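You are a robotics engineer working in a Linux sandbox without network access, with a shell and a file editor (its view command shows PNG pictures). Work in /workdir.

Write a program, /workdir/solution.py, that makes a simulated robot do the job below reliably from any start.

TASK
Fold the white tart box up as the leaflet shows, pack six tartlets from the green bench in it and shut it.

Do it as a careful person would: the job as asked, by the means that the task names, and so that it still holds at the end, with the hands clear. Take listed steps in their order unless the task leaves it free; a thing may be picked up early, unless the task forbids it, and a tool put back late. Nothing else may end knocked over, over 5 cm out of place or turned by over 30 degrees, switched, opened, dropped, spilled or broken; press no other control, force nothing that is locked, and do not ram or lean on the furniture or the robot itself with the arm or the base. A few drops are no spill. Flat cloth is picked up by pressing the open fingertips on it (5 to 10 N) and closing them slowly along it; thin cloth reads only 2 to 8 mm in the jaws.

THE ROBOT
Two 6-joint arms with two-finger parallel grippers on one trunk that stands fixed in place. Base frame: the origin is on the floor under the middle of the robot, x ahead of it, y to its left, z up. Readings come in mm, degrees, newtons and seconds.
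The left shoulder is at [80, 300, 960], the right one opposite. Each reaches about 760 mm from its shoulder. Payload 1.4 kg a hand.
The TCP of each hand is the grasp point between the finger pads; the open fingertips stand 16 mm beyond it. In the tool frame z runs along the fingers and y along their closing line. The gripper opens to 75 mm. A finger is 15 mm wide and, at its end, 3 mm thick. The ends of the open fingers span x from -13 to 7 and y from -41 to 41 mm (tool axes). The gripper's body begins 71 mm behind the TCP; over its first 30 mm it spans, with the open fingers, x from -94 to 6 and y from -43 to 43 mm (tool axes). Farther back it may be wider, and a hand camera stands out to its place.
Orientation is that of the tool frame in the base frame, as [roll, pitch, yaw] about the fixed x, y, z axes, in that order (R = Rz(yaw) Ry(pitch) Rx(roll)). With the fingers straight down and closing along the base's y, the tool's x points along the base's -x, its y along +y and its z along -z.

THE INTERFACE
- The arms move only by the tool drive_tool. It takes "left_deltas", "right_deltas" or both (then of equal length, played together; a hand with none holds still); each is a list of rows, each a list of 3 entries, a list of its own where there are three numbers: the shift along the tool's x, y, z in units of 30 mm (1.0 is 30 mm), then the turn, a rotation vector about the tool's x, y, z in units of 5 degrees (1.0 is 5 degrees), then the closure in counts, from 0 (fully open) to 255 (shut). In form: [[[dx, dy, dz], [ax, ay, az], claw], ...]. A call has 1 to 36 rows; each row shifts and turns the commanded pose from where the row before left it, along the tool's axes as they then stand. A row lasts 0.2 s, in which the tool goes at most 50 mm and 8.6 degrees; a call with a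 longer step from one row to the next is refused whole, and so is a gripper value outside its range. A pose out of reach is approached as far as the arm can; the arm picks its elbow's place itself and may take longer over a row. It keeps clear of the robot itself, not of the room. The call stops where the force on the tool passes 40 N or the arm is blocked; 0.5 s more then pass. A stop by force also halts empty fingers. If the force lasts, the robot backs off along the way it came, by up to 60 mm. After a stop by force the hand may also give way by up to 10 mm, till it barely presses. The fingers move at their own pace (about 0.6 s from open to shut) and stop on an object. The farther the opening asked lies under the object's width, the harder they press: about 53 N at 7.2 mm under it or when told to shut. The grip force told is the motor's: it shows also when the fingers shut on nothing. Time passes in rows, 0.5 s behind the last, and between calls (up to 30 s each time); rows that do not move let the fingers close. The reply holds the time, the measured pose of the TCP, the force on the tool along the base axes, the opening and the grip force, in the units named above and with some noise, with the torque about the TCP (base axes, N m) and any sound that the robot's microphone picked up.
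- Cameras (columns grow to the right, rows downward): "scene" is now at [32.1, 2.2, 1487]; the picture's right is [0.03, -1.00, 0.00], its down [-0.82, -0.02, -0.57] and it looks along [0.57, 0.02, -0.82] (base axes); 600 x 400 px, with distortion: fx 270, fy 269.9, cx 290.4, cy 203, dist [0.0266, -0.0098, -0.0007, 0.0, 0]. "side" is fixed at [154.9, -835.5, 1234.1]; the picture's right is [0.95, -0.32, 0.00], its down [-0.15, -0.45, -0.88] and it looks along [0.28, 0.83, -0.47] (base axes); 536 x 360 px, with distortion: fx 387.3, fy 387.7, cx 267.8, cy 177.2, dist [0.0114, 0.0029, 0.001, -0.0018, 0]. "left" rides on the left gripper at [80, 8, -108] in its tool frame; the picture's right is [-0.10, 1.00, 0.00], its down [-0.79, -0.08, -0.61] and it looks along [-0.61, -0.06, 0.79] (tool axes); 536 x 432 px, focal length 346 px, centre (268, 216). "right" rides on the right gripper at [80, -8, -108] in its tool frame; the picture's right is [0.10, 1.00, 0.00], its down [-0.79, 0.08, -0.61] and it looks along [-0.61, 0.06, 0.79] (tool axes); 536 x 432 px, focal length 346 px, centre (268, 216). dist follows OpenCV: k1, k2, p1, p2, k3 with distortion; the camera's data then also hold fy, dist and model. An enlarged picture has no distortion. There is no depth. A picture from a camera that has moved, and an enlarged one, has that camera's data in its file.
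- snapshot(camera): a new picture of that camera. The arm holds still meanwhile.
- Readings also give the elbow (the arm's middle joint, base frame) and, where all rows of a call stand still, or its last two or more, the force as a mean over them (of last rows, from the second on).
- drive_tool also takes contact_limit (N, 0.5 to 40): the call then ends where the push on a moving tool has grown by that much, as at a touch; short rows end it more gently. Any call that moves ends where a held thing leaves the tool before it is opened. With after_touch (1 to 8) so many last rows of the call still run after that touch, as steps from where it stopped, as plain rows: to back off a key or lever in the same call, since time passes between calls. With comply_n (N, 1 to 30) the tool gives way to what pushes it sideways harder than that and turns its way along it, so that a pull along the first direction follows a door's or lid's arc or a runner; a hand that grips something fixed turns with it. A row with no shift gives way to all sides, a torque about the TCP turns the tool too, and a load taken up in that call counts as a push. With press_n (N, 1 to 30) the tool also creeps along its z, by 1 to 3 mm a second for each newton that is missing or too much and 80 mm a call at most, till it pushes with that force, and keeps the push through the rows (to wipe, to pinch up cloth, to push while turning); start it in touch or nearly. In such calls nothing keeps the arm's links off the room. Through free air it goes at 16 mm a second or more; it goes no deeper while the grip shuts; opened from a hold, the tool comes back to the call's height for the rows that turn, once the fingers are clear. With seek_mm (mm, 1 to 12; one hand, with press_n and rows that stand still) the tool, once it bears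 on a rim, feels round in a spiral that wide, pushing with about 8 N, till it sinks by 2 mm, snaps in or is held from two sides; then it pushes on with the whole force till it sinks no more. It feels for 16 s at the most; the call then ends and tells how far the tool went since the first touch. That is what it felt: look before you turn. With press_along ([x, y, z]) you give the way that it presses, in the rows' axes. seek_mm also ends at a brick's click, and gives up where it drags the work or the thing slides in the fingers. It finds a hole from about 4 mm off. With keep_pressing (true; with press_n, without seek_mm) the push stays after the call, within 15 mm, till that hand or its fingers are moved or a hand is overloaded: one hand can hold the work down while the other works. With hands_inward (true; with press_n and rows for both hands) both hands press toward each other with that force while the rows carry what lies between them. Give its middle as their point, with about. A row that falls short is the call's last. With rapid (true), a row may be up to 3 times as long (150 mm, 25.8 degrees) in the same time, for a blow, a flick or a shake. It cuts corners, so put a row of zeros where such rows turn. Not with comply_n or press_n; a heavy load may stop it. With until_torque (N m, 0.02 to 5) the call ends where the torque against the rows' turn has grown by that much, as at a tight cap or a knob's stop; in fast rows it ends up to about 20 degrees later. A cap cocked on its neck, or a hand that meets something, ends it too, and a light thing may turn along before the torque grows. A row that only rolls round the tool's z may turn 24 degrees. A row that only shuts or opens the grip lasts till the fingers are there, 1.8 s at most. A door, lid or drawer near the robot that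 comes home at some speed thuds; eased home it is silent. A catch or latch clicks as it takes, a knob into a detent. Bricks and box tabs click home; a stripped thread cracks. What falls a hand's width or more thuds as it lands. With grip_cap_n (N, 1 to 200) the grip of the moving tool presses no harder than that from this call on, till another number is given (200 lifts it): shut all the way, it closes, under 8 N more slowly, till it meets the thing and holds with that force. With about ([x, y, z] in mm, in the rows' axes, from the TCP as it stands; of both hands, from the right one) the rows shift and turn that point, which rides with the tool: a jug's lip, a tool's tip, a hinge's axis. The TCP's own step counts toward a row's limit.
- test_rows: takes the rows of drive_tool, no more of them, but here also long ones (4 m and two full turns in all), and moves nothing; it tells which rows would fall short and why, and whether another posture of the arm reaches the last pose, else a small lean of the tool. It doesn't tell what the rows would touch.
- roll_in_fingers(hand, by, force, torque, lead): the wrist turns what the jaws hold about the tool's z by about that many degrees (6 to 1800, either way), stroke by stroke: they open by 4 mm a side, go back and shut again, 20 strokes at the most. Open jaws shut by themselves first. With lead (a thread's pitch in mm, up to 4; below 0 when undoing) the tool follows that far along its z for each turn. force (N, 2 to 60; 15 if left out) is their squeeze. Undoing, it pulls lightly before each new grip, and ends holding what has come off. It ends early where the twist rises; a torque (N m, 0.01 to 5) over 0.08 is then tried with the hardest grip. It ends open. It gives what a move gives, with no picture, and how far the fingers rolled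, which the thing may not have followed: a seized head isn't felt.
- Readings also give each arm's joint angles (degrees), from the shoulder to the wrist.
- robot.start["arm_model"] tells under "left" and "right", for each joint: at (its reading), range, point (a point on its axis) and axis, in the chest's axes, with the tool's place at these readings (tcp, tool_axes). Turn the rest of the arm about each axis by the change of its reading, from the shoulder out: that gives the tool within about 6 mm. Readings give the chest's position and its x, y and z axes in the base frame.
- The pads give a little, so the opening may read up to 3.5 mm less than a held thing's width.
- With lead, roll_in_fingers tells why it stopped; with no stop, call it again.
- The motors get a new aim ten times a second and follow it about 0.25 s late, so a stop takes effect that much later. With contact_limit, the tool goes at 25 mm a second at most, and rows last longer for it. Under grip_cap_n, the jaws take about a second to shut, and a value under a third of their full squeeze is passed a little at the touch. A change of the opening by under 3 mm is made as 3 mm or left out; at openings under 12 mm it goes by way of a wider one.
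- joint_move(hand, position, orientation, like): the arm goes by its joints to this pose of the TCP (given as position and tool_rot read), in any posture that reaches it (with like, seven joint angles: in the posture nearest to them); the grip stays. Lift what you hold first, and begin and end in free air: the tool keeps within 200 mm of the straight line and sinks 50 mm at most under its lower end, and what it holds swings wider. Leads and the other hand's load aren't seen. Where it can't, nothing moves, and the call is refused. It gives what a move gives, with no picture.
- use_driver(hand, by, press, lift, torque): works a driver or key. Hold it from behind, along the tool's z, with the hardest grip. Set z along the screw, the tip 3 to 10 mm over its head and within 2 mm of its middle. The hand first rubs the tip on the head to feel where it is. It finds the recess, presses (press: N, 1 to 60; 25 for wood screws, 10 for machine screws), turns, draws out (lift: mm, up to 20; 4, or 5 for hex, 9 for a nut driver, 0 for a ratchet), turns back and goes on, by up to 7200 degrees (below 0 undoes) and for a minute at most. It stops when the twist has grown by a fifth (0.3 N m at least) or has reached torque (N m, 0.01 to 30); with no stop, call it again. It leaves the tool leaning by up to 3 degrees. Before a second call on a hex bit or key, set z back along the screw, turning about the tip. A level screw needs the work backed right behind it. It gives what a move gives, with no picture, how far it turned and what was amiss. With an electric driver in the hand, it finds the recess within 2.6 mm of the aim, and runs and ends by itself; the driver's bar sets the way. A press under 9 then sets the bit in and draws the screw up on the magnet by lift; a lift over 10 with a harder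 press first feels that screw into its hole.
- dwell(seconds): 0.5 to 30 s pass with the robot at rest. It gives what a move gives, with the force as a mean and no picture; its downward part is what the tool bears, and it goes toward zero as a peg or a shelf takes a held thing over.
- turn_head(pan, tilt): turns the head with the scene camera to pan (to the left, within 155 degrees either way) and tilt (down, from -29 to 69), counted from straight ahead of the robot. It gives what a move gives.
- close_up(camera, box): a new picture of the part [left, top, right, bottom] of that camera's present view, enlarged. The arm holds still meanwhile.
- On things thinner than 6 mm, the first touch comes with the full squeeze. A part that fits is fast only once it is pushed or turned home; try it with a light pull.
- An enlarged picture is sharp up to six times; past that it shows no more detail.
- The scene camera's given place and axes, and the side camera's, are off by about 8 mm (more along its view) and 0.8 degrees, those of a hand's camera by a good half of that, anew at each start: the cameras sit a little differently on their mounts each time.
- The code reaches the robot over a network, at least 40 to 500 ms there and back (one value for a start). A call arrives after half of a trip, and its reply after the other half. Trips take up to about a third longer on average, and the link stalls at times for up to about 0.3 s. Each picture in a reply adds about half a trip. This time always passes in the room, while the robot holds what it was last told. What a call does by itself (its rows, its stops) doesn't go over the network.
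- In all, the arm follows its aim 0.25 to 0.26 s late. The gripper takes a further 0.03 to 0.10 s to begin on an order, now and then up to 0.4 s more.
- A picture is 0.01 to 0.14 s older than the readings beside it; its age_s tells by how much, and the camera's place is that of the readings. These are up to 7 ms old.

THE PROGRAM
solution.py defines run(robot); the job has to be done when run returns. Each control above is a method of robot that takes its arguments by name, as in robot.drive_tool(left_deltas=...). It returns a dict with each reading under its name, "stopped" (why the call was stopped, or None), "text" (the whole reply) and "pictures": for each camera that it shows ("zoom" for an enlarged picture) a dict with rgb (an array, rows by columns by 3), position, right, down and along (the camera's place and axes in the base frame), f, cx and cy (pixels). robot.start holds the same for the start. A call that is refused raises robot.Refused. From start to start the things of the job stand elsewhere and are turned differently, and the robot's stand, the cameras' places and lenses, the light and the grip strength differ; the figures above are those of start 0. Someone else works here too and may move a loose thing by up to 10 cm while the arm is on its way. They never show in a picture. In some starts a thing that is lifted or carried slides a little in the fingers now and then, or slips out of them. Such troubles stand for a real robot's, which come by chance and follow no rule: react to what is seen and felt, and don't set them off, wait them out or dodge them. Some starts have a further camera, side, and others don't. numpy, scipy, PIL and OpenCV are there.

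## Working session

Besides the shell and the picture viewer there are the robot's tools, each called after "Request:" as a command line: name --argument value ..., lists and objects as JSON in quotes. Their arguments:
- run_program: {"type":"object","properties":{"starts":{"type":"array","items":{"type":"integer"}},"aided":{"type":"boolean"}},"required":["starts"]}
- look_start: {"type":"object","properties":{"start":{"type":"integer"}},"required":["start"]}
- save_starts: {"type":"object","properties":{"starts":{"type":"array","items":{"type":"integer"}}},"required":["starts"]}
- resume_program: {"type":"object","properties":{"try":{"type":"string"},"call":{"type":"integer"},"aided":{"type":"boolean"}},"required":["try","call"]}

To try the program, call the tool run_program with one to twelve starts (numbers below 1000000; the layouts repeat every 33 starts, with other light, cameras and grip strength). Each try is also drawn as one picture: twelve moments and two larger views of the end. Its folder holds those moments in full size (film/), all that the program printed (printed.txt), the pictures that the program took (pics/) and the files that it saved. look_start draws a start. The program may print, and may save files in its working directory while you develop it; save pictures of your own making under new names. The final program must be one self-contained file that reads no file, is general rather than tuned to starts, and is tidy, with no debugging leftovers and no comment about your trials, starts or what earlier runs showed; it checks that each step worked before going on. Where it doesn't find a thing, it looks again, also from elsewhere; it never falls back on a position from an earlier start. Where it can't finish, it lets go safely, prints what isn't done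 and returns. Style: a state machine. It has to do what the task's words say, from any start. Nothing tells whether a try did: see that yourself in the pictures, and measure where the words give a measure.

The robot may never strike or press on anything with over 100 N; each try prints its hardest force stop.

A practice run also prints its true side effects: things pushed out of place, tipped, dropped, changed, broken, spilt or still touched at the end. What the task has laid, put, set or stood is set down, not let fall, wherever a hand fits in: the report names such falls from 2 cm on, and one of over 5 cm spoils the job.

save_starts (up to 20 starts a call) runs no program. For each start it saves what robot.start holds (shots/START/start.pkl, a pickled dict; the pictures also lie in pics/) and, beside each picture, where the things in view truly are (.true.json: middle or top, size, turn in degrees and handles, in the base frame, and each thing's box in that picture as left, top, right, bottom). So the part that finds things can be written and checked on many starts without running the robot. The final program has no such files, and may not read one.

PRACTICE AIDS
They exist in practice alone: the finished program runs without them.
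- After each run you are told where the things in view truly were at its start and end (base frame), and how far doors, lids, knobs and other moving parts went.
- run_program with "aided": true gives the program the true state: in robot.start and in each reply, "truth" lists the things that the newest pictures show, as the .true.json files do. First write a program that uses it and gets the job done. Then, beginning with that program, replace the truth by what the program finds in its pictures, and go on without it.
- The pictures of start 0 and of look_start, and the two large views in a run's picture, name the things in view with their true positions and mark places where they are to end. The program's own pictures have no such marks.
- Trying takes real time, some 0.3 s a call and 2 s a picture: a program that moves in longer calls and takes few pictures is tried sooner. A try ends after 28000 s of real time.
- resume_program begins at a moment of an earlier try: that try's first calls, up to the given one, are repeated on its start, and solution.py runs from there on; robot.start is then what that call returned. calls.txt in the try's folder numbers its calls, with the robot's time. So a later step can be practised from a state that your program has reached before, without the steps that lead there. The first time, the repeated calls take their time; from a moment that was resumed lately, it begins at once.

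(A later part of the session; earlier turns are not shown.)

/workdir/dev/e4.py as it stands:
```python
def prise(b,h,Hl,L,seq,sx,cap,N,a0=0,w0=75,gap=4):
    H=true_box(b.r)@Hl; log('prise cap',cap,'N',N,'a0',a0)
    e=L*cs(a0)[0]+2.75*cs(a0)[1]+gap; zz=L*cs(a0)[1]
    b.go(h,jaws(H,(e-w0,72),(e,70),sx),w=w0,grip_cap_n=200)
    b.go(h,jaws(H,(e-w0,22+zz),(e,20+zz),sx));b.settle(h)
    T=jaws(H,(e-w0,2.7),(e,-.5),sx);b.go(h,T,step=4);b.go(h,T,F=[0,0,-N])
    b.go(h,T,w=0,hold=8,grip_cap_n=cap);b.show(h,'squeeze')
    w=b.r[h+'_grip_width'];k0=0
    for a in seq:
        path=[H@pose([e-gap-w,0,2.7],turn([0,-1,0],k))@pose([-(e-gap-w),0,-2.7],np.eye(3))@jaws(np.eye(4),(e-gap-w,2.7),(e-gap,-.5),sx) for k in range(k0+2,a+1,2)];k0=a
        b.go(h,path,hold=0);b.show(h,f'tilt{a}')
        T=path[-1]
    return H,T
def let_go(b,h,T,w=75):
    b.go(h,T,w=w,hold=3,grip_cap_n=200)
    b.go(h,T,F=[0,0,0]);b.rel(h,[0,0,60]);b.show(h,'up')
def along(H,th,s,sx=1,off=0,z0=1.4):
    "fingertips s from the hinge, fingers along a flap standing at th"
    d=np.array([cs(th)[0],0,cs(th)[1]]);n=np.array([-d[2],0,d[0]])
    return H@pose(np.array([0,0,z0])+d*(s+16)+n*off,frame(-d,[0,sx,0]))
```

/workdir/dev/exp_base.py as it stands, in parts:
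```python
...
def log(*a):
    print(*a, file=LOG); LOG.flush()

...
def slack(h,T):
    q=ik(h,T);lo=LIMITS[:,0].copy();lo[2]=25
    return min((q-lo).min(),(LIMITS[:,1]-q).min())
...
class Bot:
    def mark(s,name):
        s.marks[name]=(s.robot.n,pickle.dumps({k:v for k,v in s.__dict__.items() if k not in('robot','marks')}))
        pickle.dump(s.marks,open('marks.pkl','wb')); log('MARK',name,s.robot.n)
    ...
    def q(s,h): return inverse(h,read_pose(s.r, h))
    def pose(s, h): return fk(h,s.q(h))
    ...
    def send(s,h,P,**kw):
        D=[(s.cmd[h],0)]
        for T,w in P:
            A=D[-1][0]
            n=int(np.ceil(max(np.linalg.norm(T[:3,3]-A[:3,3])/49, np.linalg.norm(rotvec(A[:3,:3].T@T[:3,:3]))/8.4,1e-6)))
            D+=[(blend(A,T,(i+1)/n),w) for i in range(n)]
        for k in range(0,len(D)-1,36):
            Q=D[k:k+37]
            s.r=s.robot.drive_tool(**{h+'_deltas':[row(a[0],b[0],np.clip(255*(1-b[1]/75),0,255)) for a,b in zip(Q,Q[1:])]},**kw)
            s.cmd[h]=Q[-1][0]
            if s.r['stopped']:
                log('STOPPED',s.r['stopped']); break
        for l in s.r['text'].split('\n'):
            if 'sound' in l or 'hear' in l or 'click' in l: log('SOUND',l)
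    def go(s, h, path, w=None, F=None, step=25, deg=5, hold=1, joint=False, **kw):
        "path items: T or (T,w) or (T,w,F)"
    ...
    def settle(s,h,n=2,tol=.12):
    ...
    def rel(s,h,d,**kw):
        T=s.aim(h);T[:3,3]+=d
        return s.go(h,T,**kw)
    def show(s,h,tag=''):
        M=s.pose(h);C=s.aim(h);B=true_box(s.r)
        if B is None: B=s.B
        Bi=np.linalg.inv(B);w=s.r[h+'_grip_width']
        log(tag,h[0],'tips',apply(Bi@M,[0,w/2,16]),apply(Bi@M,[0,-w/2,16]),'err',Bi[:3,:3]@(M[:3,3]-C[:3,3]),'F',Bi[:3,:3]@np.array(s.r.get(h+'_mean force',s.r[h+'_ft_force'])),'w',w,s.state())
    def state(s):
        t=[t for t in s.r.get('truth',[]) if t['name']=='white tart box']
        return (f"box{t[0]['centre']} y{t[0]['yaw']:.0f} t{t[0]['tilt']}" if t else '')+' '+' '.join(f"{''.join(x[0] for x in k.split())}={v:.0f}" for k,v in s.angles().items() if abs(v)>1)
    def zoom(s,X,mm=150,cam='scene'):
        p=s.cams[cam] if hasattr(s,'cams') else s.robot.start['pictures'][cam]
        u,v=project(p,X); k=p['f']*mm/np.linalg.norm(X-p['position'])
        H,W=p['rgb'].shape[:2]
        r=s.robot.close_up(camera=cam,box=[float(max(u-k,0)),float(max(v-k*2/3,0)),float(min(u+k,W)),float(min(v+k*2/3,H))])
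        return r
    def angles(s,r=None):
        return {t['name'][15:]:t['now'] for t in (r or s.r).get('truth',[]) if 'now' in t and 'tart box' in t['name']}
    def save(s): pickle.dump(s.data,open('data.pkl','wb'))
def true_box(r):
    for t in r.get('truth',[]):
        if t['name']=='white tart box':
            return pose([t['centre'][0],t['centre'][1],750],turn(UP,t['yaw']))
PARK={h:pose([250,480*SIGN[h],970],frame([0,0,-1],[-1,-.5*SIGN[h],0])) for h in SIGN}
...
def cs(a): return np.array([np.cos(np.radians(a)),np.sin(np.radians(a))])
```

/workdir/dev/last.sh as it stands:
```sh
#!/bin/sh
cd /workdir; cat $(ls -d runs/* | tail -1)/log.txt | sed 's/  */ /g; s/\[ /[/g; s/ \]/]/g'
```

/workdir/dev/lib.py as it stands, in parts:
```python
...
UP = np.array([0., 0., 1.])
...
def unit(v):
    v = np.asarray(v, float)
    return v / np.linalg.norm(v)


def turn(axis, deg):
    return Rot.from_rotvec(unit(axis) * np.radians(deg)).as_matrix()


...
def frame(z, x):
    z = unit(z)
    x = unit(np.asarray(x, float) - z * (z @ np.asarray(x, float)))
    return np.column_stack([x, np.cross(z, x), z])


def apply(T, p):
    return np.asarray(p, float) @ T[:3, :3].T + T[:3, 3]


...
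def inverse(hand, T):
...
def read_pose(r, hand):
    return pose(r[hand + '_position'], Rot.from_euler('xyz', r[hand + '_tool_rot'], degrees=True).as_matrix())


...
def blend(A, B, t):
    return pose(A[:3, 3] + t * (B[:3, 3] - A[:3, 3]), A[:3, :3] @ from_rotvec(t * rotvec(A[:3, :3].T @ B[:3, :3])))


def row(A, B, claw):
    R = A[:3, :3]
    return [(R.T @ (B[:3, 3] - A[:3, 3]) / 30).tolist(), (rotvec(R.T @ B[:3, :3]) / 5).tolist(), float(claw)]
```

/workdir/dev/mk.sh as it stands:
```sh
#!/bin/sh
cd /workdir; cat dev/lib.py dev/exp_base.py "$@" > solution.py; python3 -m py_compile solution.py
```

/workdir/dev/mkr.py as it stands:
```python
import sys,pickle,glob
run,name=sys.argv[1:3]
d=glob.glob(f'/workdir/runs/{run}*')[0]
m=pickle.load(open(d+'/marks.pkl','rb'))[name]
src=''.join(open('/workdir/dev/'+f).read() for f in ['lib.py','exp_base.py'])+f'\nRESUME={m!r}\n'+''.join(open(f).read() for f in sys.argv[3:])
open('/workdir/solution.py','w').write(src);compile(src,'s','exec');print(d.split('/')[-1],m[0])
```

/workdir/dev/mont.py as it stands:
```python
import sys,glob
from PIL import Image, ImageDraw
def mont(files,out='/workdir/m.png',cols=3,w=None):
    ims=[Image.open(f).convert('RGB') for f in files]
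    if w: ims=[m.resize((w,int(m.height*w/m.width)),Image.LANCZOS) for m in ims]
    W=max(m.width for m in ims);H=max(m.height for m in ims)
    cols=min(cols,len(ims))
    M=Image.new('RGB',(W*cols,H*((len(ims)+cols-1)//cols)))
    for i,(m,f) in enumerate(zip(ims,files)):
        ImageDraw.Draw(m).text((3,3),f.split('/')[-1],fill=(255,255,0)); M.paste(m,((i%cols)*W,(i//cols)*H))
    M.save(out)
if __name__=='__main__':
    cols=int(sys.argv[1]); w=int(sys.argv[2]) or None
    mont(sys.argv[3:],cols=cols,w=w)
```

```bash
cd /workdir; dev/last.sh
```

```text
pre r tips [156.5 -31.8 19.9] [121.1 -31.8 55.3] err [-0. -1.8 0.8] F [-1.9 6.3 2.1] w 50.0 box[444.0, -98.0, 752.0] y163 t0 rs=23
in r tips [141.5 -25.9 4.2] [106.2 -25.9 39.6] err [-0.9 4.1 -0.7] F [1.8 -1.3 3.2] w 50.0 box[444.0, -98.0, 752.0] y163 t0 rs=23
shut r tips [129.2 -28.8 24.3] [127.7 -28.8 25.9] err [-4.1 3.9 2.2] F [1.9 -0.5 4.7] w 2.2 box[451.0, -103.0, 752.0] y163 t0 rs=43
a60 r tips [123. -28.1 30.6] [121.1 -28.1 31.7] err [-4.7 0.9 6.1] F [1.8 0.7 0.3] w 2.2 box[460.0, -107.0, 751.0] y162 t0 rs=57
a75 r tips [114.4 -26.7 33.7] [112.5 -26.7 34.2] err [-5. -0.3 6.3] F [4.4 8.8 8.] w 1.9 box[468.0, -108.0, 751.0] y161 t0 rs=73
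back r tips [130.7 -29.1 25.3] [129.4 -29.1 26.6] err [-0.3 -0.5 5.3] F [0.7 -1. 5.2] w 1.9 box[468.0, -108.0, 752.0] y162 t0 rs=44
open r tips [148.3 -25.5 3.] [113.5 -25.7 38.8] err [0.5 2.9 0.2] F [-0.4 0.2 3.7] w 50.0 box[468.0, -108.0, 752.0] y162 t0 rs=35
shut r tips [130. -25.3 23.2] [128.7 -25.3 24.6] err [-1.7 2.8 3.] F [-0.1 0.2 4.3] w 1.9 box[469.0, -108.0, 752.0] y162 t0 rs=43
MARK a75 79
a90 r tips [105. -23.4 33.6] [103.1 -23.4 33.7] err [-5.6 3.7 5.3] F [4.9 9.5 7.3] w 1.9 box[475.0, -109.0, 752.0] y161 t0 rs=88
back r tips [121.6 -25.9 30.5] [120. -25.9 31.5] err [-1.2 3.5 6.1] F [-1.7 -2.9 0.5] w 1.9 box[474.0, -109.0, 752.0] y162 t0 rs=60
open r tips [143.2 -29.1 17.9] [99.9 -28.5 43.4] err [-1.4 0.5 5.8] F [-1.8 -2.8 0.6] w 50.3 box[475.0, -109.0, 752.0] y162 t0 rs=44
shut r tips [122.6 -28.1 31.4] [121. -28.1 32.4] err [-1.7 0.1 6.9] F [-1.7 -2.4 0.9] w 1.9 box[475.0, -110.0, 752.0] y161 t0 rs=59
MARK a90 83
a105 r tips [96. -27.2 35.] [94.1 -27.2 34.5] err [-4.6 0.7 7.4] F [8.3 7.9 7.1] w 1.9 box[479.0, -109.0, 751.0] y161 t0 rs=104
back r tips [113.2 -28.9 36.3] [111.3 -28.9 36.8] err [0.3 -0.4 9.1] F [-3.8 -7.7 2.5] w 1.9 box[477.0, -109.0, 752.0] y161 t1 rs=75
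open r tips [137.1 -31.2 27.6] [89.3 -31. 40.9] err [-0. -1.8 6.8] F [-3.1 -6.5 0.2] w 49.6 box[478.0, -110.0, 752.0] y161 t0 rs=53
shut r tips [113.2 -31.2 34.] [111.3 -31.2 34.5] err [-1. -1. 6.7] F [-2.3 -4.8 0.] w 1.9 box[478.0, -111.0, 752.0] y161 t0 rs=74
MARK a105 87
MARGIN [31.3 75. 33.2 89.6 69.2 -40.9]
a118 r tips [89.5 -27.8 31.] [87.5 -27.8 30.1] err [-3.2 -1.3 5.2] F [23.4 25.1 10.4] w 2.2 box[479.0, -109.0, 751.0] y160 t0 rs=116
MARGIN [31.6 73. 36.6 87.2 69.9 -40.3]
back r tips [105.2 -30.6 35.8] [103.3 -30.6 35.8] err [1.1 1.2 7.4] F [-4.2 -8.8 2.4] w 1.9 box[476.0, -112.0, 752.0] y161 t1 rs=89
open r tips [128.3 -30.9 31.5] [78.1 -30.9 33.4] err [-0.9 1.5 4.1] F [-4.2 -5.5 -0.1] w 50.3 box[477.0, -113.0, 752.0] y161 t0 rs=62
shut r tips [105. -31.8 32.7] [102.8 -31.8 32.8] err [-0.1 0.6 4.4] F [-3.2 -5.1 0.1] w 2.2 box[477.0, -113.0, 752.0] y161 t0 rs=88
MARK a118 91
away r tips [131.7 -30.8 101.7] [81.7 -30.9 103.8] err [-1.8 0.8 1.4] F [-0.7 2. -3.3] w 50.0 box[479.0, -113.0, 752.0] y161 t0 rs=62
MARK end 93
```

```bash
cd /workdir
cat > dev/x.py <<'E'
def run(robot):
    b=Bot(robot); B=b.B; h='right'
    B=true_box(b.r)
    def at(x,y,z,yaw=0): return B@pose([x,y,z+16],turn(UP,yaw)@frame([0,0,-1],[1,0,0]))
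    b.go(h,at(0,20,110),w=75);b.go(h,at(0,20,25));b.settle(h)
    for d in (30,-30,30,-30):
        b.rel(h,B[:3,:3]@[d,0,0],step=5,hold=0);b.show(h,f'free{d}')
    b.go(h,at(0,20,2),step=4);b.go(h,at(0,20,2),F=[0,0,-25]);b.show(h,'pressed')
    for f in (5,10,15,20,25):
        b.go(h,at(0,20,2),F=B[:3,:3]@[f,0,-25],hold=3);b.show(h,f'f{f}')
    b.go(h,at(0,20,2),F=[0,0,-25]);b.show(h,'pressed')
    B=true_box(b.r)
    b.go(h,at(0,20,2),F=[0,0,-8]);b.go(h,at(20,20,2),step=5,hold=2);b.show(h,'drag')
    b.go(h,at(20,20,2),F=[0,0,0]);b.rel(h,[0,0,100]);b.show(h,'up');b.mark('dragged')
    B=true_box(b.r);H=B@pose([103.5,0,0],np.eye(3))
    def tip(x,z): return H@pose([x,0,z+16],frame([0,0,-1],[1,0,0]))
    # sloped edge faces inward; its foot is at tool x=-8
    e=48.6*cs(62)
    b.go(h,tip(e[0]+35,90),w=50);b.go(h,tip(e[0]+28,e[1]-4));b.settle(h);b.show(h,'roof')
    for a,F in ((62,(0,0,0)),(70,(-6,0,-10)),(90,(-7,0,-12)),(110,(-7,0,-13)),(130,(-5,0,-14)),(150,(-3,0,-15)),(165,(0,0,-16)),(175,(0,0,-18))):
        e=48.6*cs(a)+[0,2]
        p=e+[8+9,-10] if a<=130 else 35*cs(a)+[8,3]
        b.go(h,tip(*p),F=B[:3,:3]@F,step=4);b.show(h,f'a{a}')
    b.zoom(apply(B,[100,0,20]),130,'side')
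    b.go(h,tip(*p),F=[0,0,0]);b.go(h,[tip(-10,45),tip(30,60),tip(30,120)],step=8);b.show(h,'off')
    b.mark('end')
E
python3 dev/mkr.py 012 end dev/e4.py dev/x.py
```

```text
012_start0 93
```

Request:
resume_program --try "012_start0" --call 93 --aided true

```text
start 0: the program ran to its end; ended at 286 s after 35 calls; force stops 1, the hardest at 40 N; side effects: none; picture: runs/013_start0/film.png
truly, at the start (base frame, mm): white tart box middle [441.0, -94.0, 751.0], turned 165.0 degrees; tartlet middle [388.0, 171.0, 760.0], turned -89.0 degrees; white tart box inside top [441.0, -96.0, 753.0], turned 165.0 degrees; tartlet middle [389.0, 295.0, 760.0], turned -41.0 degrees; tartlet middle [580.0, 150.0, 760.0], turned 87.0 degrees; tartlet middle [463.0, 152.0, 760.0], turned -25.0 degrees; tartlet middle [619.0, 256.0, 760.0], turned 123.0 degrees; tartlet middle [482.0, 294.0, 760.0], turned 22.0 degrees; white tart box right side middle [317.0, -60.0, 751.0], turned to 0.0 degrees (shut 90.0, open 0.0); white tart box right back ear middle [290.0, -160.0, 751.0], turned to 0.0 degrees (shut 90.0, open 0.0); white tart box right front ear middle [345.0, 41.0, 751.0], turned to -0.0 degrees (shut 90.0, open 0.0); white tart box back wall middle [414.0, -194.0, 751.0], turned to -0.0 degrees (shut 90.0, open 0.0); white tart box right lid wing middle [273.0, -261.0, 751.0], turned to 0.0 degrees (shut 90.0, open 0.0); white tart box front wall middle [468.0, 6.0, 751.0], turned to -0.0 degrees (shut 90.0, open 0.0); white tart box wall top middle [476.0, 33.0, 751.0], turned to -0.0 degrees (shut 90.0, open 0.0); white tart box inner wall middle [483.0, 59.0, 751.0], turned to -0.0 degrees (shut 90.0, open 0.0)
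truly, at the end (base frame, mm): white tart box middle [487.0, -116.0, 752.0], turned 167.0 degrees; tartlet middle [388.0, 171.0, 760.0], turned -89.0 degrees; white tart box inside top [487.0, -117.0, 753.0], turned 167.0 degrees; tartlet middle [389.0, 295.0, 760.0], turned -41.0 degrees; tartlet middle [580.0, 150.0, 760.0], turned 87.0 degrees; tartlet middle [463.0, 152.0, 760.0], turned -25.0 degrees; tartlet middle [619.0, 256.0, 760.0], turned 123.0 degrees; tartlet middle [482.0, 294.0, 760.0], turned 22.0 degrees; white tart box right side middle [374.0, -90.0, 773.0], turned to 60.8 degrees (shut 90.0, open 0.0); white tart box right front ear middle [397.0, 13.0, 773.0], turned to -0.0 degrees (shut 90.0, open 0.0); white tart box right back ear middle [351.0, -190.0, 773.0], turned to -0.0 degrees (shut 90.0, open 0.0); white tart box front wall middle [510.0, -14.0, 752.0], turned to 0.0 degrees (shut 90.0, open 0.0); white tart box back wall middle [464.0, -217.0, 752.0], turned to 0.0 degrees (shut 90.0, open 0.0); white tart box wall top middle [516.0, 13.0, 752.0], turned to 0.0 degrees (shut 90.0, open 0.0); white tart box inner wall middle [523.0, 39.0, 752.0], turned to 0.1 degrees (shut 90.0, open 0.0); white tart box right lid wing middle [326.0, -289.0, 752.0], turned to 0.2 degrees (shut 90.0, open 0.0)
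truly, parts that move: white tart box right side turns from 90 (shut) to 0 (open) degrees: 0 at the start, 0 to 116.2 on the way, 60.8 at the end; white tart box right back ear turns from 90 (shut) to 0 (open) degrees: 0 at the start, 0 to 0 on the way, -0 at the end; white tart box right front ear turns from 90 (shut) to 0 (open) degrees: -0 at the start, -0.1 to -0 on the way, -0 at the end; white tart box back wall turns from 90 (shut) to 0 (open) degrees: -0 at the start, -0.9 to 0.1 on the way, 0 at the end; white tart box right lid wing turns from 90 (shut) to 0 (open) degrees: 0 at the start, 0 to 0.2 on the way, 0.2 at the end; white tart box front wall turns from 90 (shut) to 0 (open) degrees: -0 at the start, -0 to 0.6 on the way, 0 at the end; white tart box wall top turns from 90 (shut) to 0 (open) degrees: -0 at the start, -0 to 0.1 on the way, 0 at the end; white tart box inner wall turns from 90 (shut) to 0 (open) degrees: -0 at the start, -0 to 0.1 on the way, 0.1 at the end
```

```bash
cd /workdir; dev/last.sh
```

```text
free30 r tips [30.9 -14.5 22.1] [30.9 60.2 22.3] err [0.8 2.8 -2.8] F [-9.5 -6.3 -3.1] w 74.7 box[479.0, -113.0, 752.0] y161 t0 rs=62
free-30 r tips [-0.5 -14.2 24.8] [-0.3 60.5 24.6] err [-0.5 3.2 -0.3] F [11.3 7.9 1.2] w 74.7 box[479.0, -113.0, 752.0] y161 t0 rs=62
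free30 r tips [30.5 -15.8 22.4] [30.3 58.9 22.6] err [0.3 1.5 -2.5] F [-10.1 -6.7 -1.2] w 74.7 box[479.0, -113.0, 752.0] y161 t0 rs=62
free-30 r tips [-0.1 -14.7 25.4] [0. 60. 25.2] err [-0.1 2.7 0.3] F [11.2 7.4 0.5] w 74.7 box[479.0, -113.0, 752.0] y161 t0 rs=62
pressed r tips [0.4 -12.5 -3.9] [0.3 62.2 -3.1] err [0.3 4.7 -5.5] F [-2. -2.7 28.] w 74.7 box[479.0, -113.0, 751.0] y161 t0 rs=62
f5 r tips [4.8 -13.8 -5.2] [4.2 60.9 -4.4] err [4.3 3.4 -6.8] F [-3.4 -2.2 28.1] w 74.7 box[479.0, -113.0, 751.0] y161 t0 rs=62
f10 r tips [8.4 -13. -7.8] [7.7 61.7 -6.5] err [8.4 4.4 -9.2] F [-6.6 -1.5 27.] w 74.7 box[478.0, -113.0, 751.0] y161 t0 rs=62
f15 r tips [11. -13.7 -6.9] [10. 61. -6.] err [24.8 5.8 -8.5] F [-11.2 -1. 27.] w 74.7 box[463.0, -110.0, 751.0] y161 t0 rs=61
STOPPED stopped in row 3 (right hand): the force on the tool passed its limit at 40 N (the readings are from after the stop); the commanded pose is now the measured one
f20 r tips [2.6 -14.8 3.6] [2.6 59.9 3.9] err [54.5 9. 1.2] F [-4.2 -3.4 3.3] w 74.7 box[424.0, -101.0, 751.0] y161 t0 rs=61
f25 r tips [12. -13.7 6.3] [11.2 61. 8.] err [64. 10.2 4.5] F [1.3 2.1 1.6] w 74.7 box[423.0, -101.0, 752.0] y161 t0 rs=61
pressed r tips [-52.5 -19. 10.5] [-44.2 55. 5.] err [-53.3 -0.6 5.5] F [3.6 0.3 7.3] w 74.7 box[485.0, -115.0, 751.0] y166 t0 rs=61
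drag r tips [-66.6 -38.1 88.3] [-65.5 35.1 73.5] err [-82.2 -17.8 77.3] F [-11.4 -5.5 -0.7] w 74.7 box[487.0, -116.0, 752.0] y167 t0 rs=61
up r tips [-26.8 -19.4 221.] [-27.4 53.1 202.8] err [-42.4 1.2 107.7] F [-7.2 -3.3 0.9] w 74.7 box[487.0, -116.0, 752.0] y167 t0 rs=61
MARK dragged 113
roof r tips [151.7 -38.9 91.4] [152.3 10.6 84.6] err [-0. -12.1 48.8] F [-6. -5.1 -0.1] w 50.0 box[487.0, -116.0, 752.0] y167 t0 rs=61
a62 r tips [69. -46.9 94.5] [68.6 2. 84.2] err [-68.6 -19.3 53.] F [7.4 5.5 0.6] w 50.0 box[487.0, -116.0, 752.0] y167 t0 rs=61
a70 r tips [20. -46.7 99.9] [20.6 2.1 89.1] err [-108.8 -19.4 54.4] F [5.8 3.6 1.3] w 50.0 box[487.0, -116.0, 752.0] y167 t0 rs=61
a90 r tips [-6.6 -47.6 110.6] [-5.5 1.1 99.3] err [-117.9 -20.4 61.5] F [7.6 4.9 -0.5] w 50.0 box[487.0, -116.0, 752.0] y167 t0 rs=61
a110 r tips [-29.5 -46.1 114.8] [-28.4 2.5 103.3] err [-123.9 -19. 68.4] F [8.2 5.5 -0.8] w 50.0 box[487.0, -116.0, 752.0] y167 t0 rs=61
a130 r tips [-37.4 -42. 99.6] [-36. 7. 89.8] err [-117.6 -15.1 62.9] F [10. 5.9 0.] w 50.0 box[487.0, -116.0, 752.0] y167 t0 rs=61
a150 r tips [-42.5 -47. 87.5] [-41.6 2. 77.7] err [-115.1 -19.9 59.7] F [8.8 5.6 -0.9] w 50.0 box[487.0, -116.0, 752.0] y167 t0 rs=61
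a165 r tips [-34.4 -46.3 68.1] [-33.8 2.9 59.2] err [-104.7 -19.3 49.7] F [8.3 5.6 0.1] w 50.0 box[487.0, -116.0, 752.0] y167 t0 rs=61
a175 r tips [-36.5 -46.2 56.9] [-35.6 3.1 48.6] err [-105.8 -19.3 44.9] F [9.8 6.7 -0.1] w 50.0 box[487.0, -116.0, 752.0] y167 t0 rs=61
off r tips [94. -32.2 178.2] [92.7 16.4 166.5] err [-33.6 -4.3 50.5] F [-1.4 0.8 -4.7] w 50.0 box[487.0, -116.0, 752.0] y167 t0 rs=61
MARK end 128
```

```bash
cd /workdir
python3 dev/mont.py 2 700 runs/003_start0/pics/0*_zoom.png
```

```text
(no output)
```

View /workdir/m.png

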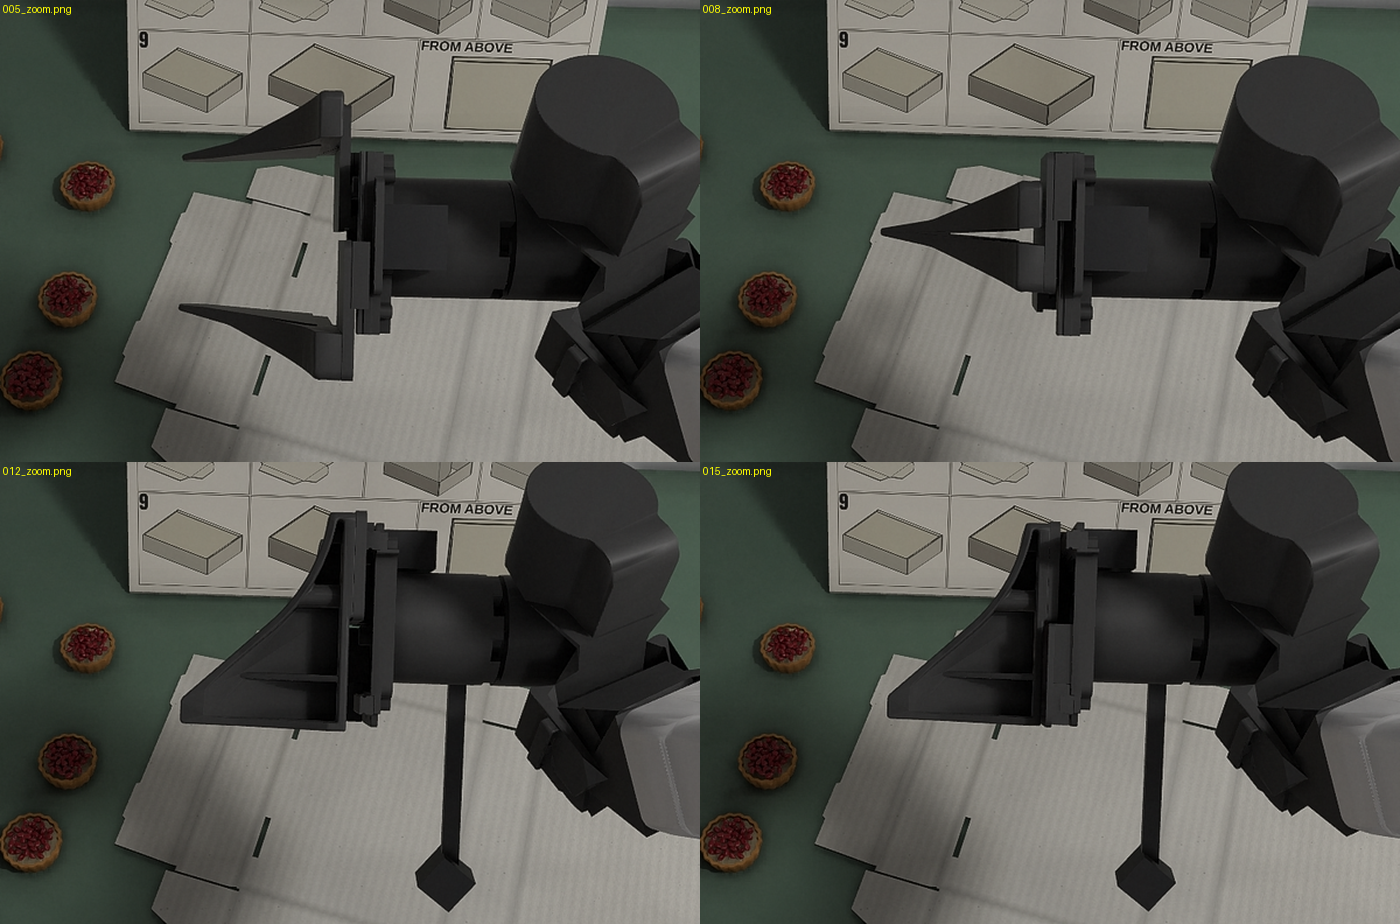

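```bash
cd /workdir; cat > dev/boxm.py <<'E'

BENCH = 750.
CARD = 2.75


def mirrored(half):
    return half + [(-x, y) for x, y in half[::-1]]


def one_side(tag, s):
    flip = lambda points: [(s * x, y) for x, y in points]
    return {
        tag + ' side': ('floor', (s * 103.5, 0), (s, 0), flip([(103.5, -76.2), (152.1, -76.2), (152.1, 76), (103.5, 76)])),
        tag + ' front ear': (tag + ' side', (s * 103.5, -76.2), (0, -1),
                             flip([(106.5, -76.2), (106.5, -134.7), (140.3, -134.7), (150.2, -114.6), (150.2, -76.2)])),
        tag + ' back ear': (tag + ' side', (s * 103.5, 76), (0, 1),
                            flip([(106.5, 76), (150.2, 76), (150.2, 111.8), (140.2, 131.9), (106.5, 131.9)])),
        tag + ' wing': ('lid', (s * 100, 200), (s, 0),
                        flip([(100, 134), (104.2, 135), (111.6, 137.5), (122.7, 149), (131.7, 162.8), (139.7, 178.7),
                              (139.7, 252.3), (100, 268)])),
    }


# name: (parent, a point of the crease, the way from the crease into the panel, outline), all on the flat blank
PANELS = {
    'floor': (None, (0, 0), (1, 0), mirrored([(103.5, -79), (103.5, 79)])),
    'front wall': ('floor', (0, -79), (0, -1), mirrored([(105, -128.6), (105, -79)])),
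    'wall top': ('front wall', (0, -128.6), (0, -1), mirrored([(101, -134.6), (101, -128.6)])),
    'inner wall': ('wall top', (0, -134.6), (0, -1),
                   mirrored([(39.5, -180.7), (41.5, -183.7), (72, -183.7), (73.5, -180.7), (97.9, -180.7), (101, -134.6)])),
    'back wall': ('floor', (0, 79), (0, 1), mirrored([(103.5, 79), (103.5, 128.6)])),
    'lid': ('back wall', (0, 128.6), (0, 1), mirrored([(100, 128.6), (100, 275.9)])),
    'flap': ('lid', (0, 275.9), (0, 1), mirrored([(93.8, 275.9), (82.6, 315)])),
    **one_side('near', 1), **one_side('far', -1),
}


def shift(x=0., y=0., z=0.):
    return pose([x, y, z], np.eye(3))


def spin(axis, deg):
    return pose([0, 0, 0], turn(axis, deg))


def flat_crease(name):
    """The crease's frame on the flat blank: x points into the panel, y along the crease, z off the inner face."""
    _, point, way, _ = PANELS[name]
    return pose([*point, CARD / 2], frame(UP, [*way, 0]))


class Box:
    def __init__(self, place, angles=None):
        self.place = place
        self.angles = dict.fromkeys(PANELS, 0.) | (angles or {})

    def crease(self, name):
        return self.panel(PANELS[name][0]) @ flat_crease(name)

    def panel(self, name):
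        if name == 'floor':
            return self.place
        return self.crease(name) @ spin([0, -1, 0], self.angles[name]) @ np.linalg.inv(flat_crease(name))


def pinch_pose(angle, depth, along=0., lean=0., flip=1):
    """In a crease's frame: the fingers lie along a panel that stands at this angle, their tips at depth from the crease."""
    way = turn(UP, lean)
    return spin([0, -1, 0], angle) @ pose([depth, along, 0], way @ frame([-1, 0, 0], [0, flip, 0])) @ shift(z=-16)
E
python3 - <<'E'
import re
s=open('/workdir/dev/exp_base.py').read()
s=s.replace("log('STOPPED',s.r['stopped']); break","""log('STOPPED',s.r['stopped'])
                if 'commanded pose is now' in s.r['stopped']:
                    s.cmd[h]=read_pose(s.r,h); s.des[h]=s.q(h); s.dir[h]*=0; s.F[h]=np.zeros(3)
                break""")
s=s.replace("""            if 'sound' in l or 'hear' in l or 'click' in l: log('SOUND',l)""","""            if 'sound' in l or 'hear' in l or 'click' in l or 'short' in l or 'reach' in l: log('SOUND',l[:200])""")
s=s.replace("""        return {t['name'][15:]:t['now'] for t in (r or s.r).get('truth',[]) if 'now' in t and 'tart box' in t['name']}""","""        return {t['name'][15:].replace('right','near').replace('left','far').replace('lid wing','wing').replace('lid flap','flap').replace('tuck ',''):t['now'] for t in (r or s.r).get('truth',[]) if 'now' in t and 'tart box' in t['name']}
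    def box(s):
        if not hasattr(s,'known'): s.known={}
        s.known.update(s.angles()); B=true_box(s.r)
        if B is not None: s.B=B
        return Box(s.B,s.known)
    def look(s,X,mm=150,cam='scene'):
        r=s.zoom(apply(s.B,X),mm,cam); s.r=dict(s.r,truth=r['truth']); log('look',s.state()); return s.box()""")
open('/workdir/dev/exp_base.py','w').write(s)
for f in ('mk.sh','mkr.py'):
    s=open('/workdir/dev/'+f).read()
    s=s.replace('dev/lib.py dev/exp_base.py','dev/lib.py dev/boxm.py dev/exp_base.py').replace("['lib.py','exp_base.py']","['lib.py','boxm.py','exp_base.py']")
    open('/workdir/dev/'+f,'w').write(s)
E
cat > dev/e5.py <<'E'
EDGE=300.
def tips(p,x,z=(0,0,-1)): return pose(p,frame(z,x))@shift(z=-16)
def drag(b,h,at,d,N=12):
    T=tips([at[0],at[1],BENCH+2.5],[-1,0,0]);d=np.array([d[0],d[1],0.])
    b.go(h,shift(z=60)@T,w=75);b.go(h,shift(z=15)@T);b.settle(h);b.go(h,T,step=4);b.go(h,T,F=[0,0,-N],hold=0)
    b.go(h,[(T,None,.5*N*unit(d)-N*UP),(shift(*d)@T,None,.5*N*unit(d)-N*UP)],step=8);b.show(h,'drag')
    b.go(h,[(shift(*d)@T,None,[0,0,0]),(shift(z=60)@shift(*d)@T,None,[0,0,0])]);b.show(h,'up')
def levered(B,xc,a):
    "box place B tipped by a about the bench edge"
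    return shift(EDGE,0,BENCH)@spin([0,-1,0],a)@shift(-EDGE,0,-BENCH)@B
E
cat > dev/x.py <<'E'
def run(robot):
    b=Bot(robot); B=b.B=true_box(robot.start); h='right'
    b.go('left',PARK['left'],joint=True)
    drag(b,h,apply(B,[20,40,0]),[-45,-20]); b.mark('dragged')
    X=b.box();H=X.crease('near side');yy=30;fl=-1
    for fl in (1,-1): log(fl,[round(slack(h,H@pinch_pose(35,s,yy,0,fl))) for s in (80,25)])
    fl=max((1,-1),key=lambda f:slack(h,H@pinch_pose(35,25,yy,0,f)))
    b.go(h,H@pinch_pose(60,110,yy,0,fl),w=70,joint=True);b.go(h,H@pinch_pose(35,70,yy,0,fl));b.settle(h)
    b.go(h,H@pinch_pose(35,24,yy,0,fl),step=6);b.show(h,'in')
    b.go(h,H@pinch_pose(35,24,yy,0,fl),w=0,hold=5);b.show(h,'shut');b.zoom(apply(B,[140,30,0]),120,'side')
    X=b.box();G=np.linalg.inv(X.panel('near side'))@b.pose(h);log('grip',np.linalg.inv(flat_crease('near side'))@G@[0,0,16,1])
    b.mark('pinched')
    G=flat_crease('near side')@pinch_pose(0,24,yy,0,fl)
    goal=pose([EDGE+68,-190,BENCH],turn(UP,180))
    hand=lambda B,a:Box(B,{'near side':a}).panel('near side')@G
    b.go(h,[hand(shift(z=3)@blend(X.place,goal,t),35+25*t) for t in np.linspace(.1,1,10)],step=10);b.show(h,'carried')
    log([(a,round(slack(h,hand(goal,a)))) for a in range(100,155,5)])
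    top=max(a for a in range(90,151,2) if slack(h,hand(goal,a))>4)
    b.go(h,[hand(goal,a) for a in range(60,top+1,2)]);b.show(h,f'top{top}')
    for t in (10,20,30):
        b.go(h,[hand(levered(goal,0,k),top+k) for k in range(t-8,t+1,2)],F=[0,0,-8]);b.show(h,f'lever{t}')
    b.zoom(apply(goal,[60,0,40]),170,'side')
    b.go(h,[hand(levered(goal,0,k),top+k) for k in range(28,-1,-4)]+[hand(goal,a) for a in range(top,84,-4)],F=[0,0,0]);b.show(h,'back')
    b.go(h,hand(goal,86),w=30,hold=3);b.rel(h,[0,0,70]);b.show(h,'off');b.mark('near')
E
dev/mk.sh dev/e4.py dev/e5.py dev/x.py
```

```text
(no output)
```

Request:
run_program --starts '[0]' --aided true

```text
start 0: the program ran to its end; ended at 51 s after 26 calls; force stops 0; side effects: none; picture: runs/014_start0/film.png
truly, at the start (base frame, mm): white tart box middle [441.0, -94.0, 751.0], turned 165.0 degrees; tartlet middle [388.0, 171.0, 760.0], turned -89.0 degrees; white tart box inside top [441.0, -96.0, 753.0], turned 165.0 degrees; tartlet middle [389.0, 295.0, 760.0], turned -41.0 degrees; tartlet middle [580.0, 150.0, 760.0], turned 87.0 degrees; tartlet middle [463.0, 152.0, 760.0], turned -25.0 degrees; tartlet middle [619.0, 256.0, 760.0], turned 123.0 degrees; tartlet middle [482.0, 294.0, 760.0], turned 22.0 degrees; white tart box right side middle [317.0, -60.0, 751.0], turned to 0.0 degrees (shut 90.0, open 0.0); white tart box right back ear middle [290.0, -160.0, 751.0], turned to 0.0 degrees (shut 90.0, open 0.0); white tart box right front ear middle [345.0, 41.0, 751.0], turned to -0.0 degrees (shut 90.0, open 0.0); white tart box back wall middle [414.0, -194.0, 751.0], turned to -0.0 degrees (shut 90.0, open 0.0); white tart box right lid wing middle [273.0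, -261.0, 751.0], turned to 0.0 degrees (shut 90.0, open 0.0); white tart box front wall middle [468.0, 6.0, 751.0], turned to -0.0 degrees (shut 90.0, open 0.0); white tart box wall top middle [476.0, 33.0, 751.0], turned to -0.0 degrees (shut 90.0, open 0.0); white tart box inner wall middle [483.0, 59.0, 751.0], turned to -0.0 degrees (shut 90.0, open 0.0)
truly, at the end (base frame, mm): white tart box middle [399.0, -110.0, 752.0], turned 167.0 degrees; tartlet middle [388.0, 171.0, 760.0], turned -89.0 degrees; white tart box inside top [399.0, -111.0, 753.0], turned 167.0 degrees; tartlet middle [389.0, 295.0, 760.0], turned -41.0 degrees; tartlet middle [580.0, 150.0, 760.0], turned 87.0 degrees; tartlet middle [463.0, 152.0, 760.0], turned -25.0 degrees; tartlet middle [619.0, 256.0, 760.0], turned 123.0 degrees; tartlet middle [482.0, 294.0, 760.0], turned 22.0 degrees; white tart box right side middle [274.0, -80.0, 752.0], turned to 0.0 degrees (shut 90.0, open 0.0); white tart box right front ear middle [298.0, 22.0, 752.0], turned to 0.0 degrees (shut 90.0, open 0.0); white tart box right back ear middle [251.0, -181.0, 752.0], turned to 0.0 degrees (shut 90.0, open 0.0); white tart box front wall middle [423.0, -8.0, 752.0], turned to 0.0 degrees (shut 90.0, open 0.0); white tart box wall top middle [429.0, 19.0, 752.0], turned to 0.0 degrees (shut 90.0, open 0.0); white tart box back wall middle [376.0, -211.0, 752.0], turned to -0.0 degrees (shut 90.0, open 0.0); white tart box inner wall middle [435.0, 45.0, 752.0], turned to 0.0 degrees (shut 90.0, open 0.0); white tart box right lid wing middle [237.0, -283.0, 751.0], turned to 0.0 degrees (shut 90.0, open 0.0)
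truly, parts that move: white tart box right side turns from 90 (shut) to 0 (open) degrees: 0 at the start, 0 to 0 on the way, 0 at the end; white tart box right back ear turns from 90 (shut) to 0 (open) degrees: 0 at the start, 0 to 0 on the way, 0 at the end; white tart box right front ear turns from 90 (shut) to 0 (open) degrees: -0 at the start, -0 to -0 on the way, 0 at the end; white tart box back wall turns from 90 (shut) to 0 (open) degrees: -0 at the start, -0 to -0 on the way, -0 at the end; white tart box right lid wing turns from 90 (shut) to 0 (open) degrees: 0 at the start, 0 to 0 on the way, 0 at the end; white tart box front wall turns from 90 (shut) to 0 (open) degrees: -0 at the start, -0 to -0 on the way, 0 at the end; white tart box wall top turns from 90 (shut) to 0 (open) degrees: -0 at the start, -0 to -0 on the way, 0 at the end; white tart box inner wall turns from 90 (shut) to 0 (open) degrees: -0 at the start, -0 to -0 on the way, 0 at the end
```

```bash
cd /workdir; dev/last.sh
```

```text
drag r tips [39.4 15.4 0.8] [24.1 88.9 1.8] err [7.1 6.8 -1.2] F [-7.8 -6.3 8.] w 75.1 box[400.0, -109.0, 751.0] y167 t0 
up r tips [27.5 7.3 65.8] [12.4 80.8 65.7] err [-3.4 0.2 3.2] F [0.3 0.6 -3.8] w 75.1 box[399.0, -110.0, 752.0] y167 t0 
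MARK dragged 9
1 [34, 34]
-1 [-42, -59]
SOUND right hand out of reach, approached as far as the arm can: row 1 (row 1: the arm would meet the robot's body; short by 17.0 mm and 3.0 degrees)
SOUND right hand out of reach, approached as far as the arm can: row 1 (row 1: the arm would meet the robot's body; short by 12.0 mm and 6.0 degrees)
SOUND right hand out of reach, approached as far as the arm can: row 1 (row 1: the arm would meet the robot's body; short by 8.0 mm and 7.0 degrees)
SOUND right hand out of reach, approached as far as the arm can: row 7 (row 7: joint 4 at its end (1 is at the shoulder); short by 4.0 mm and 3.0 degrees)
in r tips [132.8 23.6 76.9] [63.1 29.6 76.9] err [-39.1 -12.6 65.7] F [5.3 8.4 1.6] w 69.9 box[399.0, -110.0, 752.0] y167 t0 
shut r tips [100.8 28.3 81.3] [100.8 28.3 81.3] err [-36.6 -11. 69.9] F [5.5 9.8 1.] w 0.0 box[399.0, -110.0, 752.0] y167 t0 
grip [-2.7 28.3 79.9 1.]
MARK pinched 16
SOUND right hand out of reach, approached as far as the arm can: row 1 (row 1: joint 4 at its end (1 is at the shoulder); short by 8.0 mm and 2.0 degrees)
carried r tips [95.8 24.6 81.8] [95.8 24.6 81.8] err [-31.3 -126.3 56.] F [4.8 9.3 2.] w 0.0 box[399.0, -110.0, 752.0] y167 t0 
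[(100, 44), (105, 44), (110, 38), (115, 33), (120, 27), (125, 22), (130, 16), (135, 10), (140, 4), (145, -1), (150, -8)]
top140 r tips [86.5 23.1 68.8] [86.5 23.1 68.8] err [6.6 -115.3 55.2] F [1.5 -0.4 1.9] w 0.0 box[399.0, -110.0, 752.0] y167 t0 
lever10 r tips [37.2 33.9 52.9] [37.2 33.9 52.9] err [-40.2 -104.5 45.8] F [0.9 -1.6 2.5] w 0.0 box[399.0, -110.0, 752.0] y167 t0 
lever20 r tips [32.2 37.2 50.9] [32.2 37.2 50.9] err [-43.9 -100.9 49.9] F [0.6 -1.5 3.5] w 0.0 box[399.0, -110.0, 752.0] y167 t0 
lever30 r tips [28.7 42.6 48.] [28.7 42.6 48.] err [-45.2 -95.1 52.6] F [1.3 0.1 2.6] w 0.0 box[399.0, -110.0, 752.0] y167 t0 
back r tips [112.3 30.8 60.6] [112.3 30.8 60.6] err [14.9 -114.9 28.7] F [-1.4 -6.9 -4.] w 0.0 box[399.0, -110.0, 752.0] y167 t0 
off r tips [163.6 -3.9 102.6] [142. -14.5 120.6] err [54.9 -154.5 9.3] F [-0.8 5.1 -2.1] w 30.0 box[399.0, -110.0, 752.0] y167 t0 
MARK near 26
```

```bash
cd /workdir; cat > dev/x.py <<'E'
import re
def run(robot):
    b=Bot(robot); B=b.B=true_box(robot.start); h='right'
    b.go('left',pose([330,330,1000],frame([-.2,-1,-.6],[0,0,1])),joint=True); robot.snapshot(camera='left')
    b.go('left',PARK['left'],joint=True)
    b.go(h,pose([330,-300,900],frame([0,0,-1],[-1,0,0])),joint=True)
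    robot.turn_head(pan=0,tilt=69);robot.snapshot(camera='scene')
    out=[]
    for name,R in (('v',frame([0,0,-1],[0,1,0])),('v2',frame([0,0,-1],[-1,0,0])),('55',frame([.82,0,-.57],[0,-1,0])),('55b',frame([.82,0,-.57],[0,1,0])),('35',frame([.57,0,-.82],[0,-1,0]))):
        for y in (50,-50,-100,-150,-200,-250,-300,-400,-500):
            z=770
            P=[blend(b.cmd[h],pose([400,y,z],R),t) for t in (0,.33,.66,1)]+[pose([x,y,z],R) for x in range(390,80,-10)]
            r=robot.test_rows(right_deltas=[row(a,c,0) for a,c in zip(P,P[1:])])
            m=re.findall(r'row (\d+): ([^;(]*)',r['text'])
            if y==-150 and name=='55': log(r['text'][:600])
            log(name,y,[(int(P[int(k)][0,3]),w[:32]) for k,w in m[:3]], inverse(h,P[int(m[0][0])]) if m else '')
E
dev/mk.sh dev/x.py
```

```text
(no output)
```

Request:
run_program --starts '[0]' --aided true

```text
start 0: the program ran to its end; ended at 23 s after 51 calls; force stops 0; side effects: none; picture: runs/015_start0/film.png
truly, at the start (base frame, mm): white tart box middle [441.0, -94.0, 751.0], turned 165.0 degrees; tartlet middle [388.0, 171.0, 760.0], turned -89.0 degrees; white tart box inside top [441.0, -96.0, 753.0], turned 165.0 degrees; tartlet middle [389.0, 295.0, 760.0], turned -41.0 degrees; tartlet middle [580.0, 150.0, 760.0], turned 87.0 degrees; tartlet middle [463.0, 152.0, 760.0], turned -25.0 degrees; tartlet middle [619.0, 256.0, 760.0], turned 123.0 degrees; tartlet middle [482.0, 294.0, 760.0], turned 22.0 degrees; white tart box right side middle [317.0, -60.0, 751.0], turned to 0.0 degrees (shut 90.0, open 0.0); white tart box right back ear middle [290.0, -160.0, 751.0], turned to 0.0 degrees (shut 90.0, open 0.0); white tart box right front ear middle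 [345.0, 41.0, 751.0], turned to -0.0 degrees (shut 90.0, open 0.0); white tart box back wall middle [414.0, -194.0, 751.0], turned to -0.0 degrees (shut 90.0, open 0.0); white tart box right lid wing middle [273.0, -261.0, 751.0], turned to 0.0 degrees (shut 90.0, open 0.0); white tart box front wall middle [468.0, 6.0, 751.0], turned to -0.0 degrees (shut 90.0, open 0.0); white tart box wall top middle [476.0, 33.0, 751.0], turned to -0.0 degrees (shut 90.0, open 0.0); white tart box inner wall middle [483.0, 59.0, 751.0], turned to -0.0 degrees (shut 90.0, open 0.0)
truly, at the end (base frame, mm): white tart box middle [441.0, -94.0, 751.0], turned 165.0 degrees; tartlet middle [388.0, 171.0, 760.0], turned -89.0 degrees; white tart box inside top [441.0, -96.0, 753.0], turned 165.0 degrees; tartlet middle [389.0, 295.0, 760.0], turned -41.0 degrees; tartlet middle [580.0, 150.0, 760.0], turned 87.0 degrees; tartlet middle [463.0, 152.0, 760.0], turned -25.0 degrees; tartlet middle [619.0, 256.0, 760.0], turned 123.0 degrees; tartlet middle [482.0, 294.0, 760.0], turned 22.0 degrees; white tart box lid middle [388.0, -289.0, 751.0], turned to -0.0 degrees (shut 90.0, open 0.0); white tart box right lid wing middle [273.0, -261.0, 751.0], turned to 0.0 degrees (shut 90.0, open 0.0); white tart box lid flap middle [363.0, -380.0, 751.0], turned to 0.0 degrees (shut 90.0, open 0.0); white tart box back wall middle [414.0, -194.0, 751.0], turned to -0.0 degrees (shut 90.0, open 0.0); white tart box right back ear middle [290.0, -160.0, 751.0], turned to 0.0 degrees (shut 90.0, open 0.0); white tart box left lid wing middle [501.0, -323.0, 751.0], turned to 0.0 degrees (shut 90.0, open 0.0); white tart box left back ear middle [538.0, -227.0, 751.0], turned to 0.0 degrees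 (shut 90.0, open 0.0); white tart box right side middle [317.0, -60.0, 751.0], turned to 0.0 degrees (shut 90.0, open 0.0)
truly, parts that move: white tart box right side turns from 90 (shut) to 0 (open) degrees: 0 at the start, 0 to 0 on the way, 0 at the end; white tart box right back ear turns from 90 (shut) to 0 (open) degrees: 0 at the start, 0 to 0 on the way, 0 at the end; white tart box right front ear turns from 90 (shut) to 0 (open) degrees: -0 at the start, -0 to -0 on the way, -0 at the end; white tart box back wall turns from 90 (shut) to 0 (open) degrees: -0 at the start, -0 to -0 on the way, -0 at the end; white tart box right lid wing turns from 90 (shut) to 0 (open) degrees: 0 at the start, 0 to 0 on the way, 0 at the end; white tart box front wall turns from 90 (shut) to 0 (open) degrees: -0 at the start, -0 to -0 on the way, -0 at the end; white tart box wall top turns from 90 (shut) to 0 (open) degrees: -0 at the start, -0 to -0 on the way, -0 at the end; white tart box inner wall turns from 90 (shut) to 0 (open) degrees: -0 at the start, -0 to -0 on the way, -0 at the end
```

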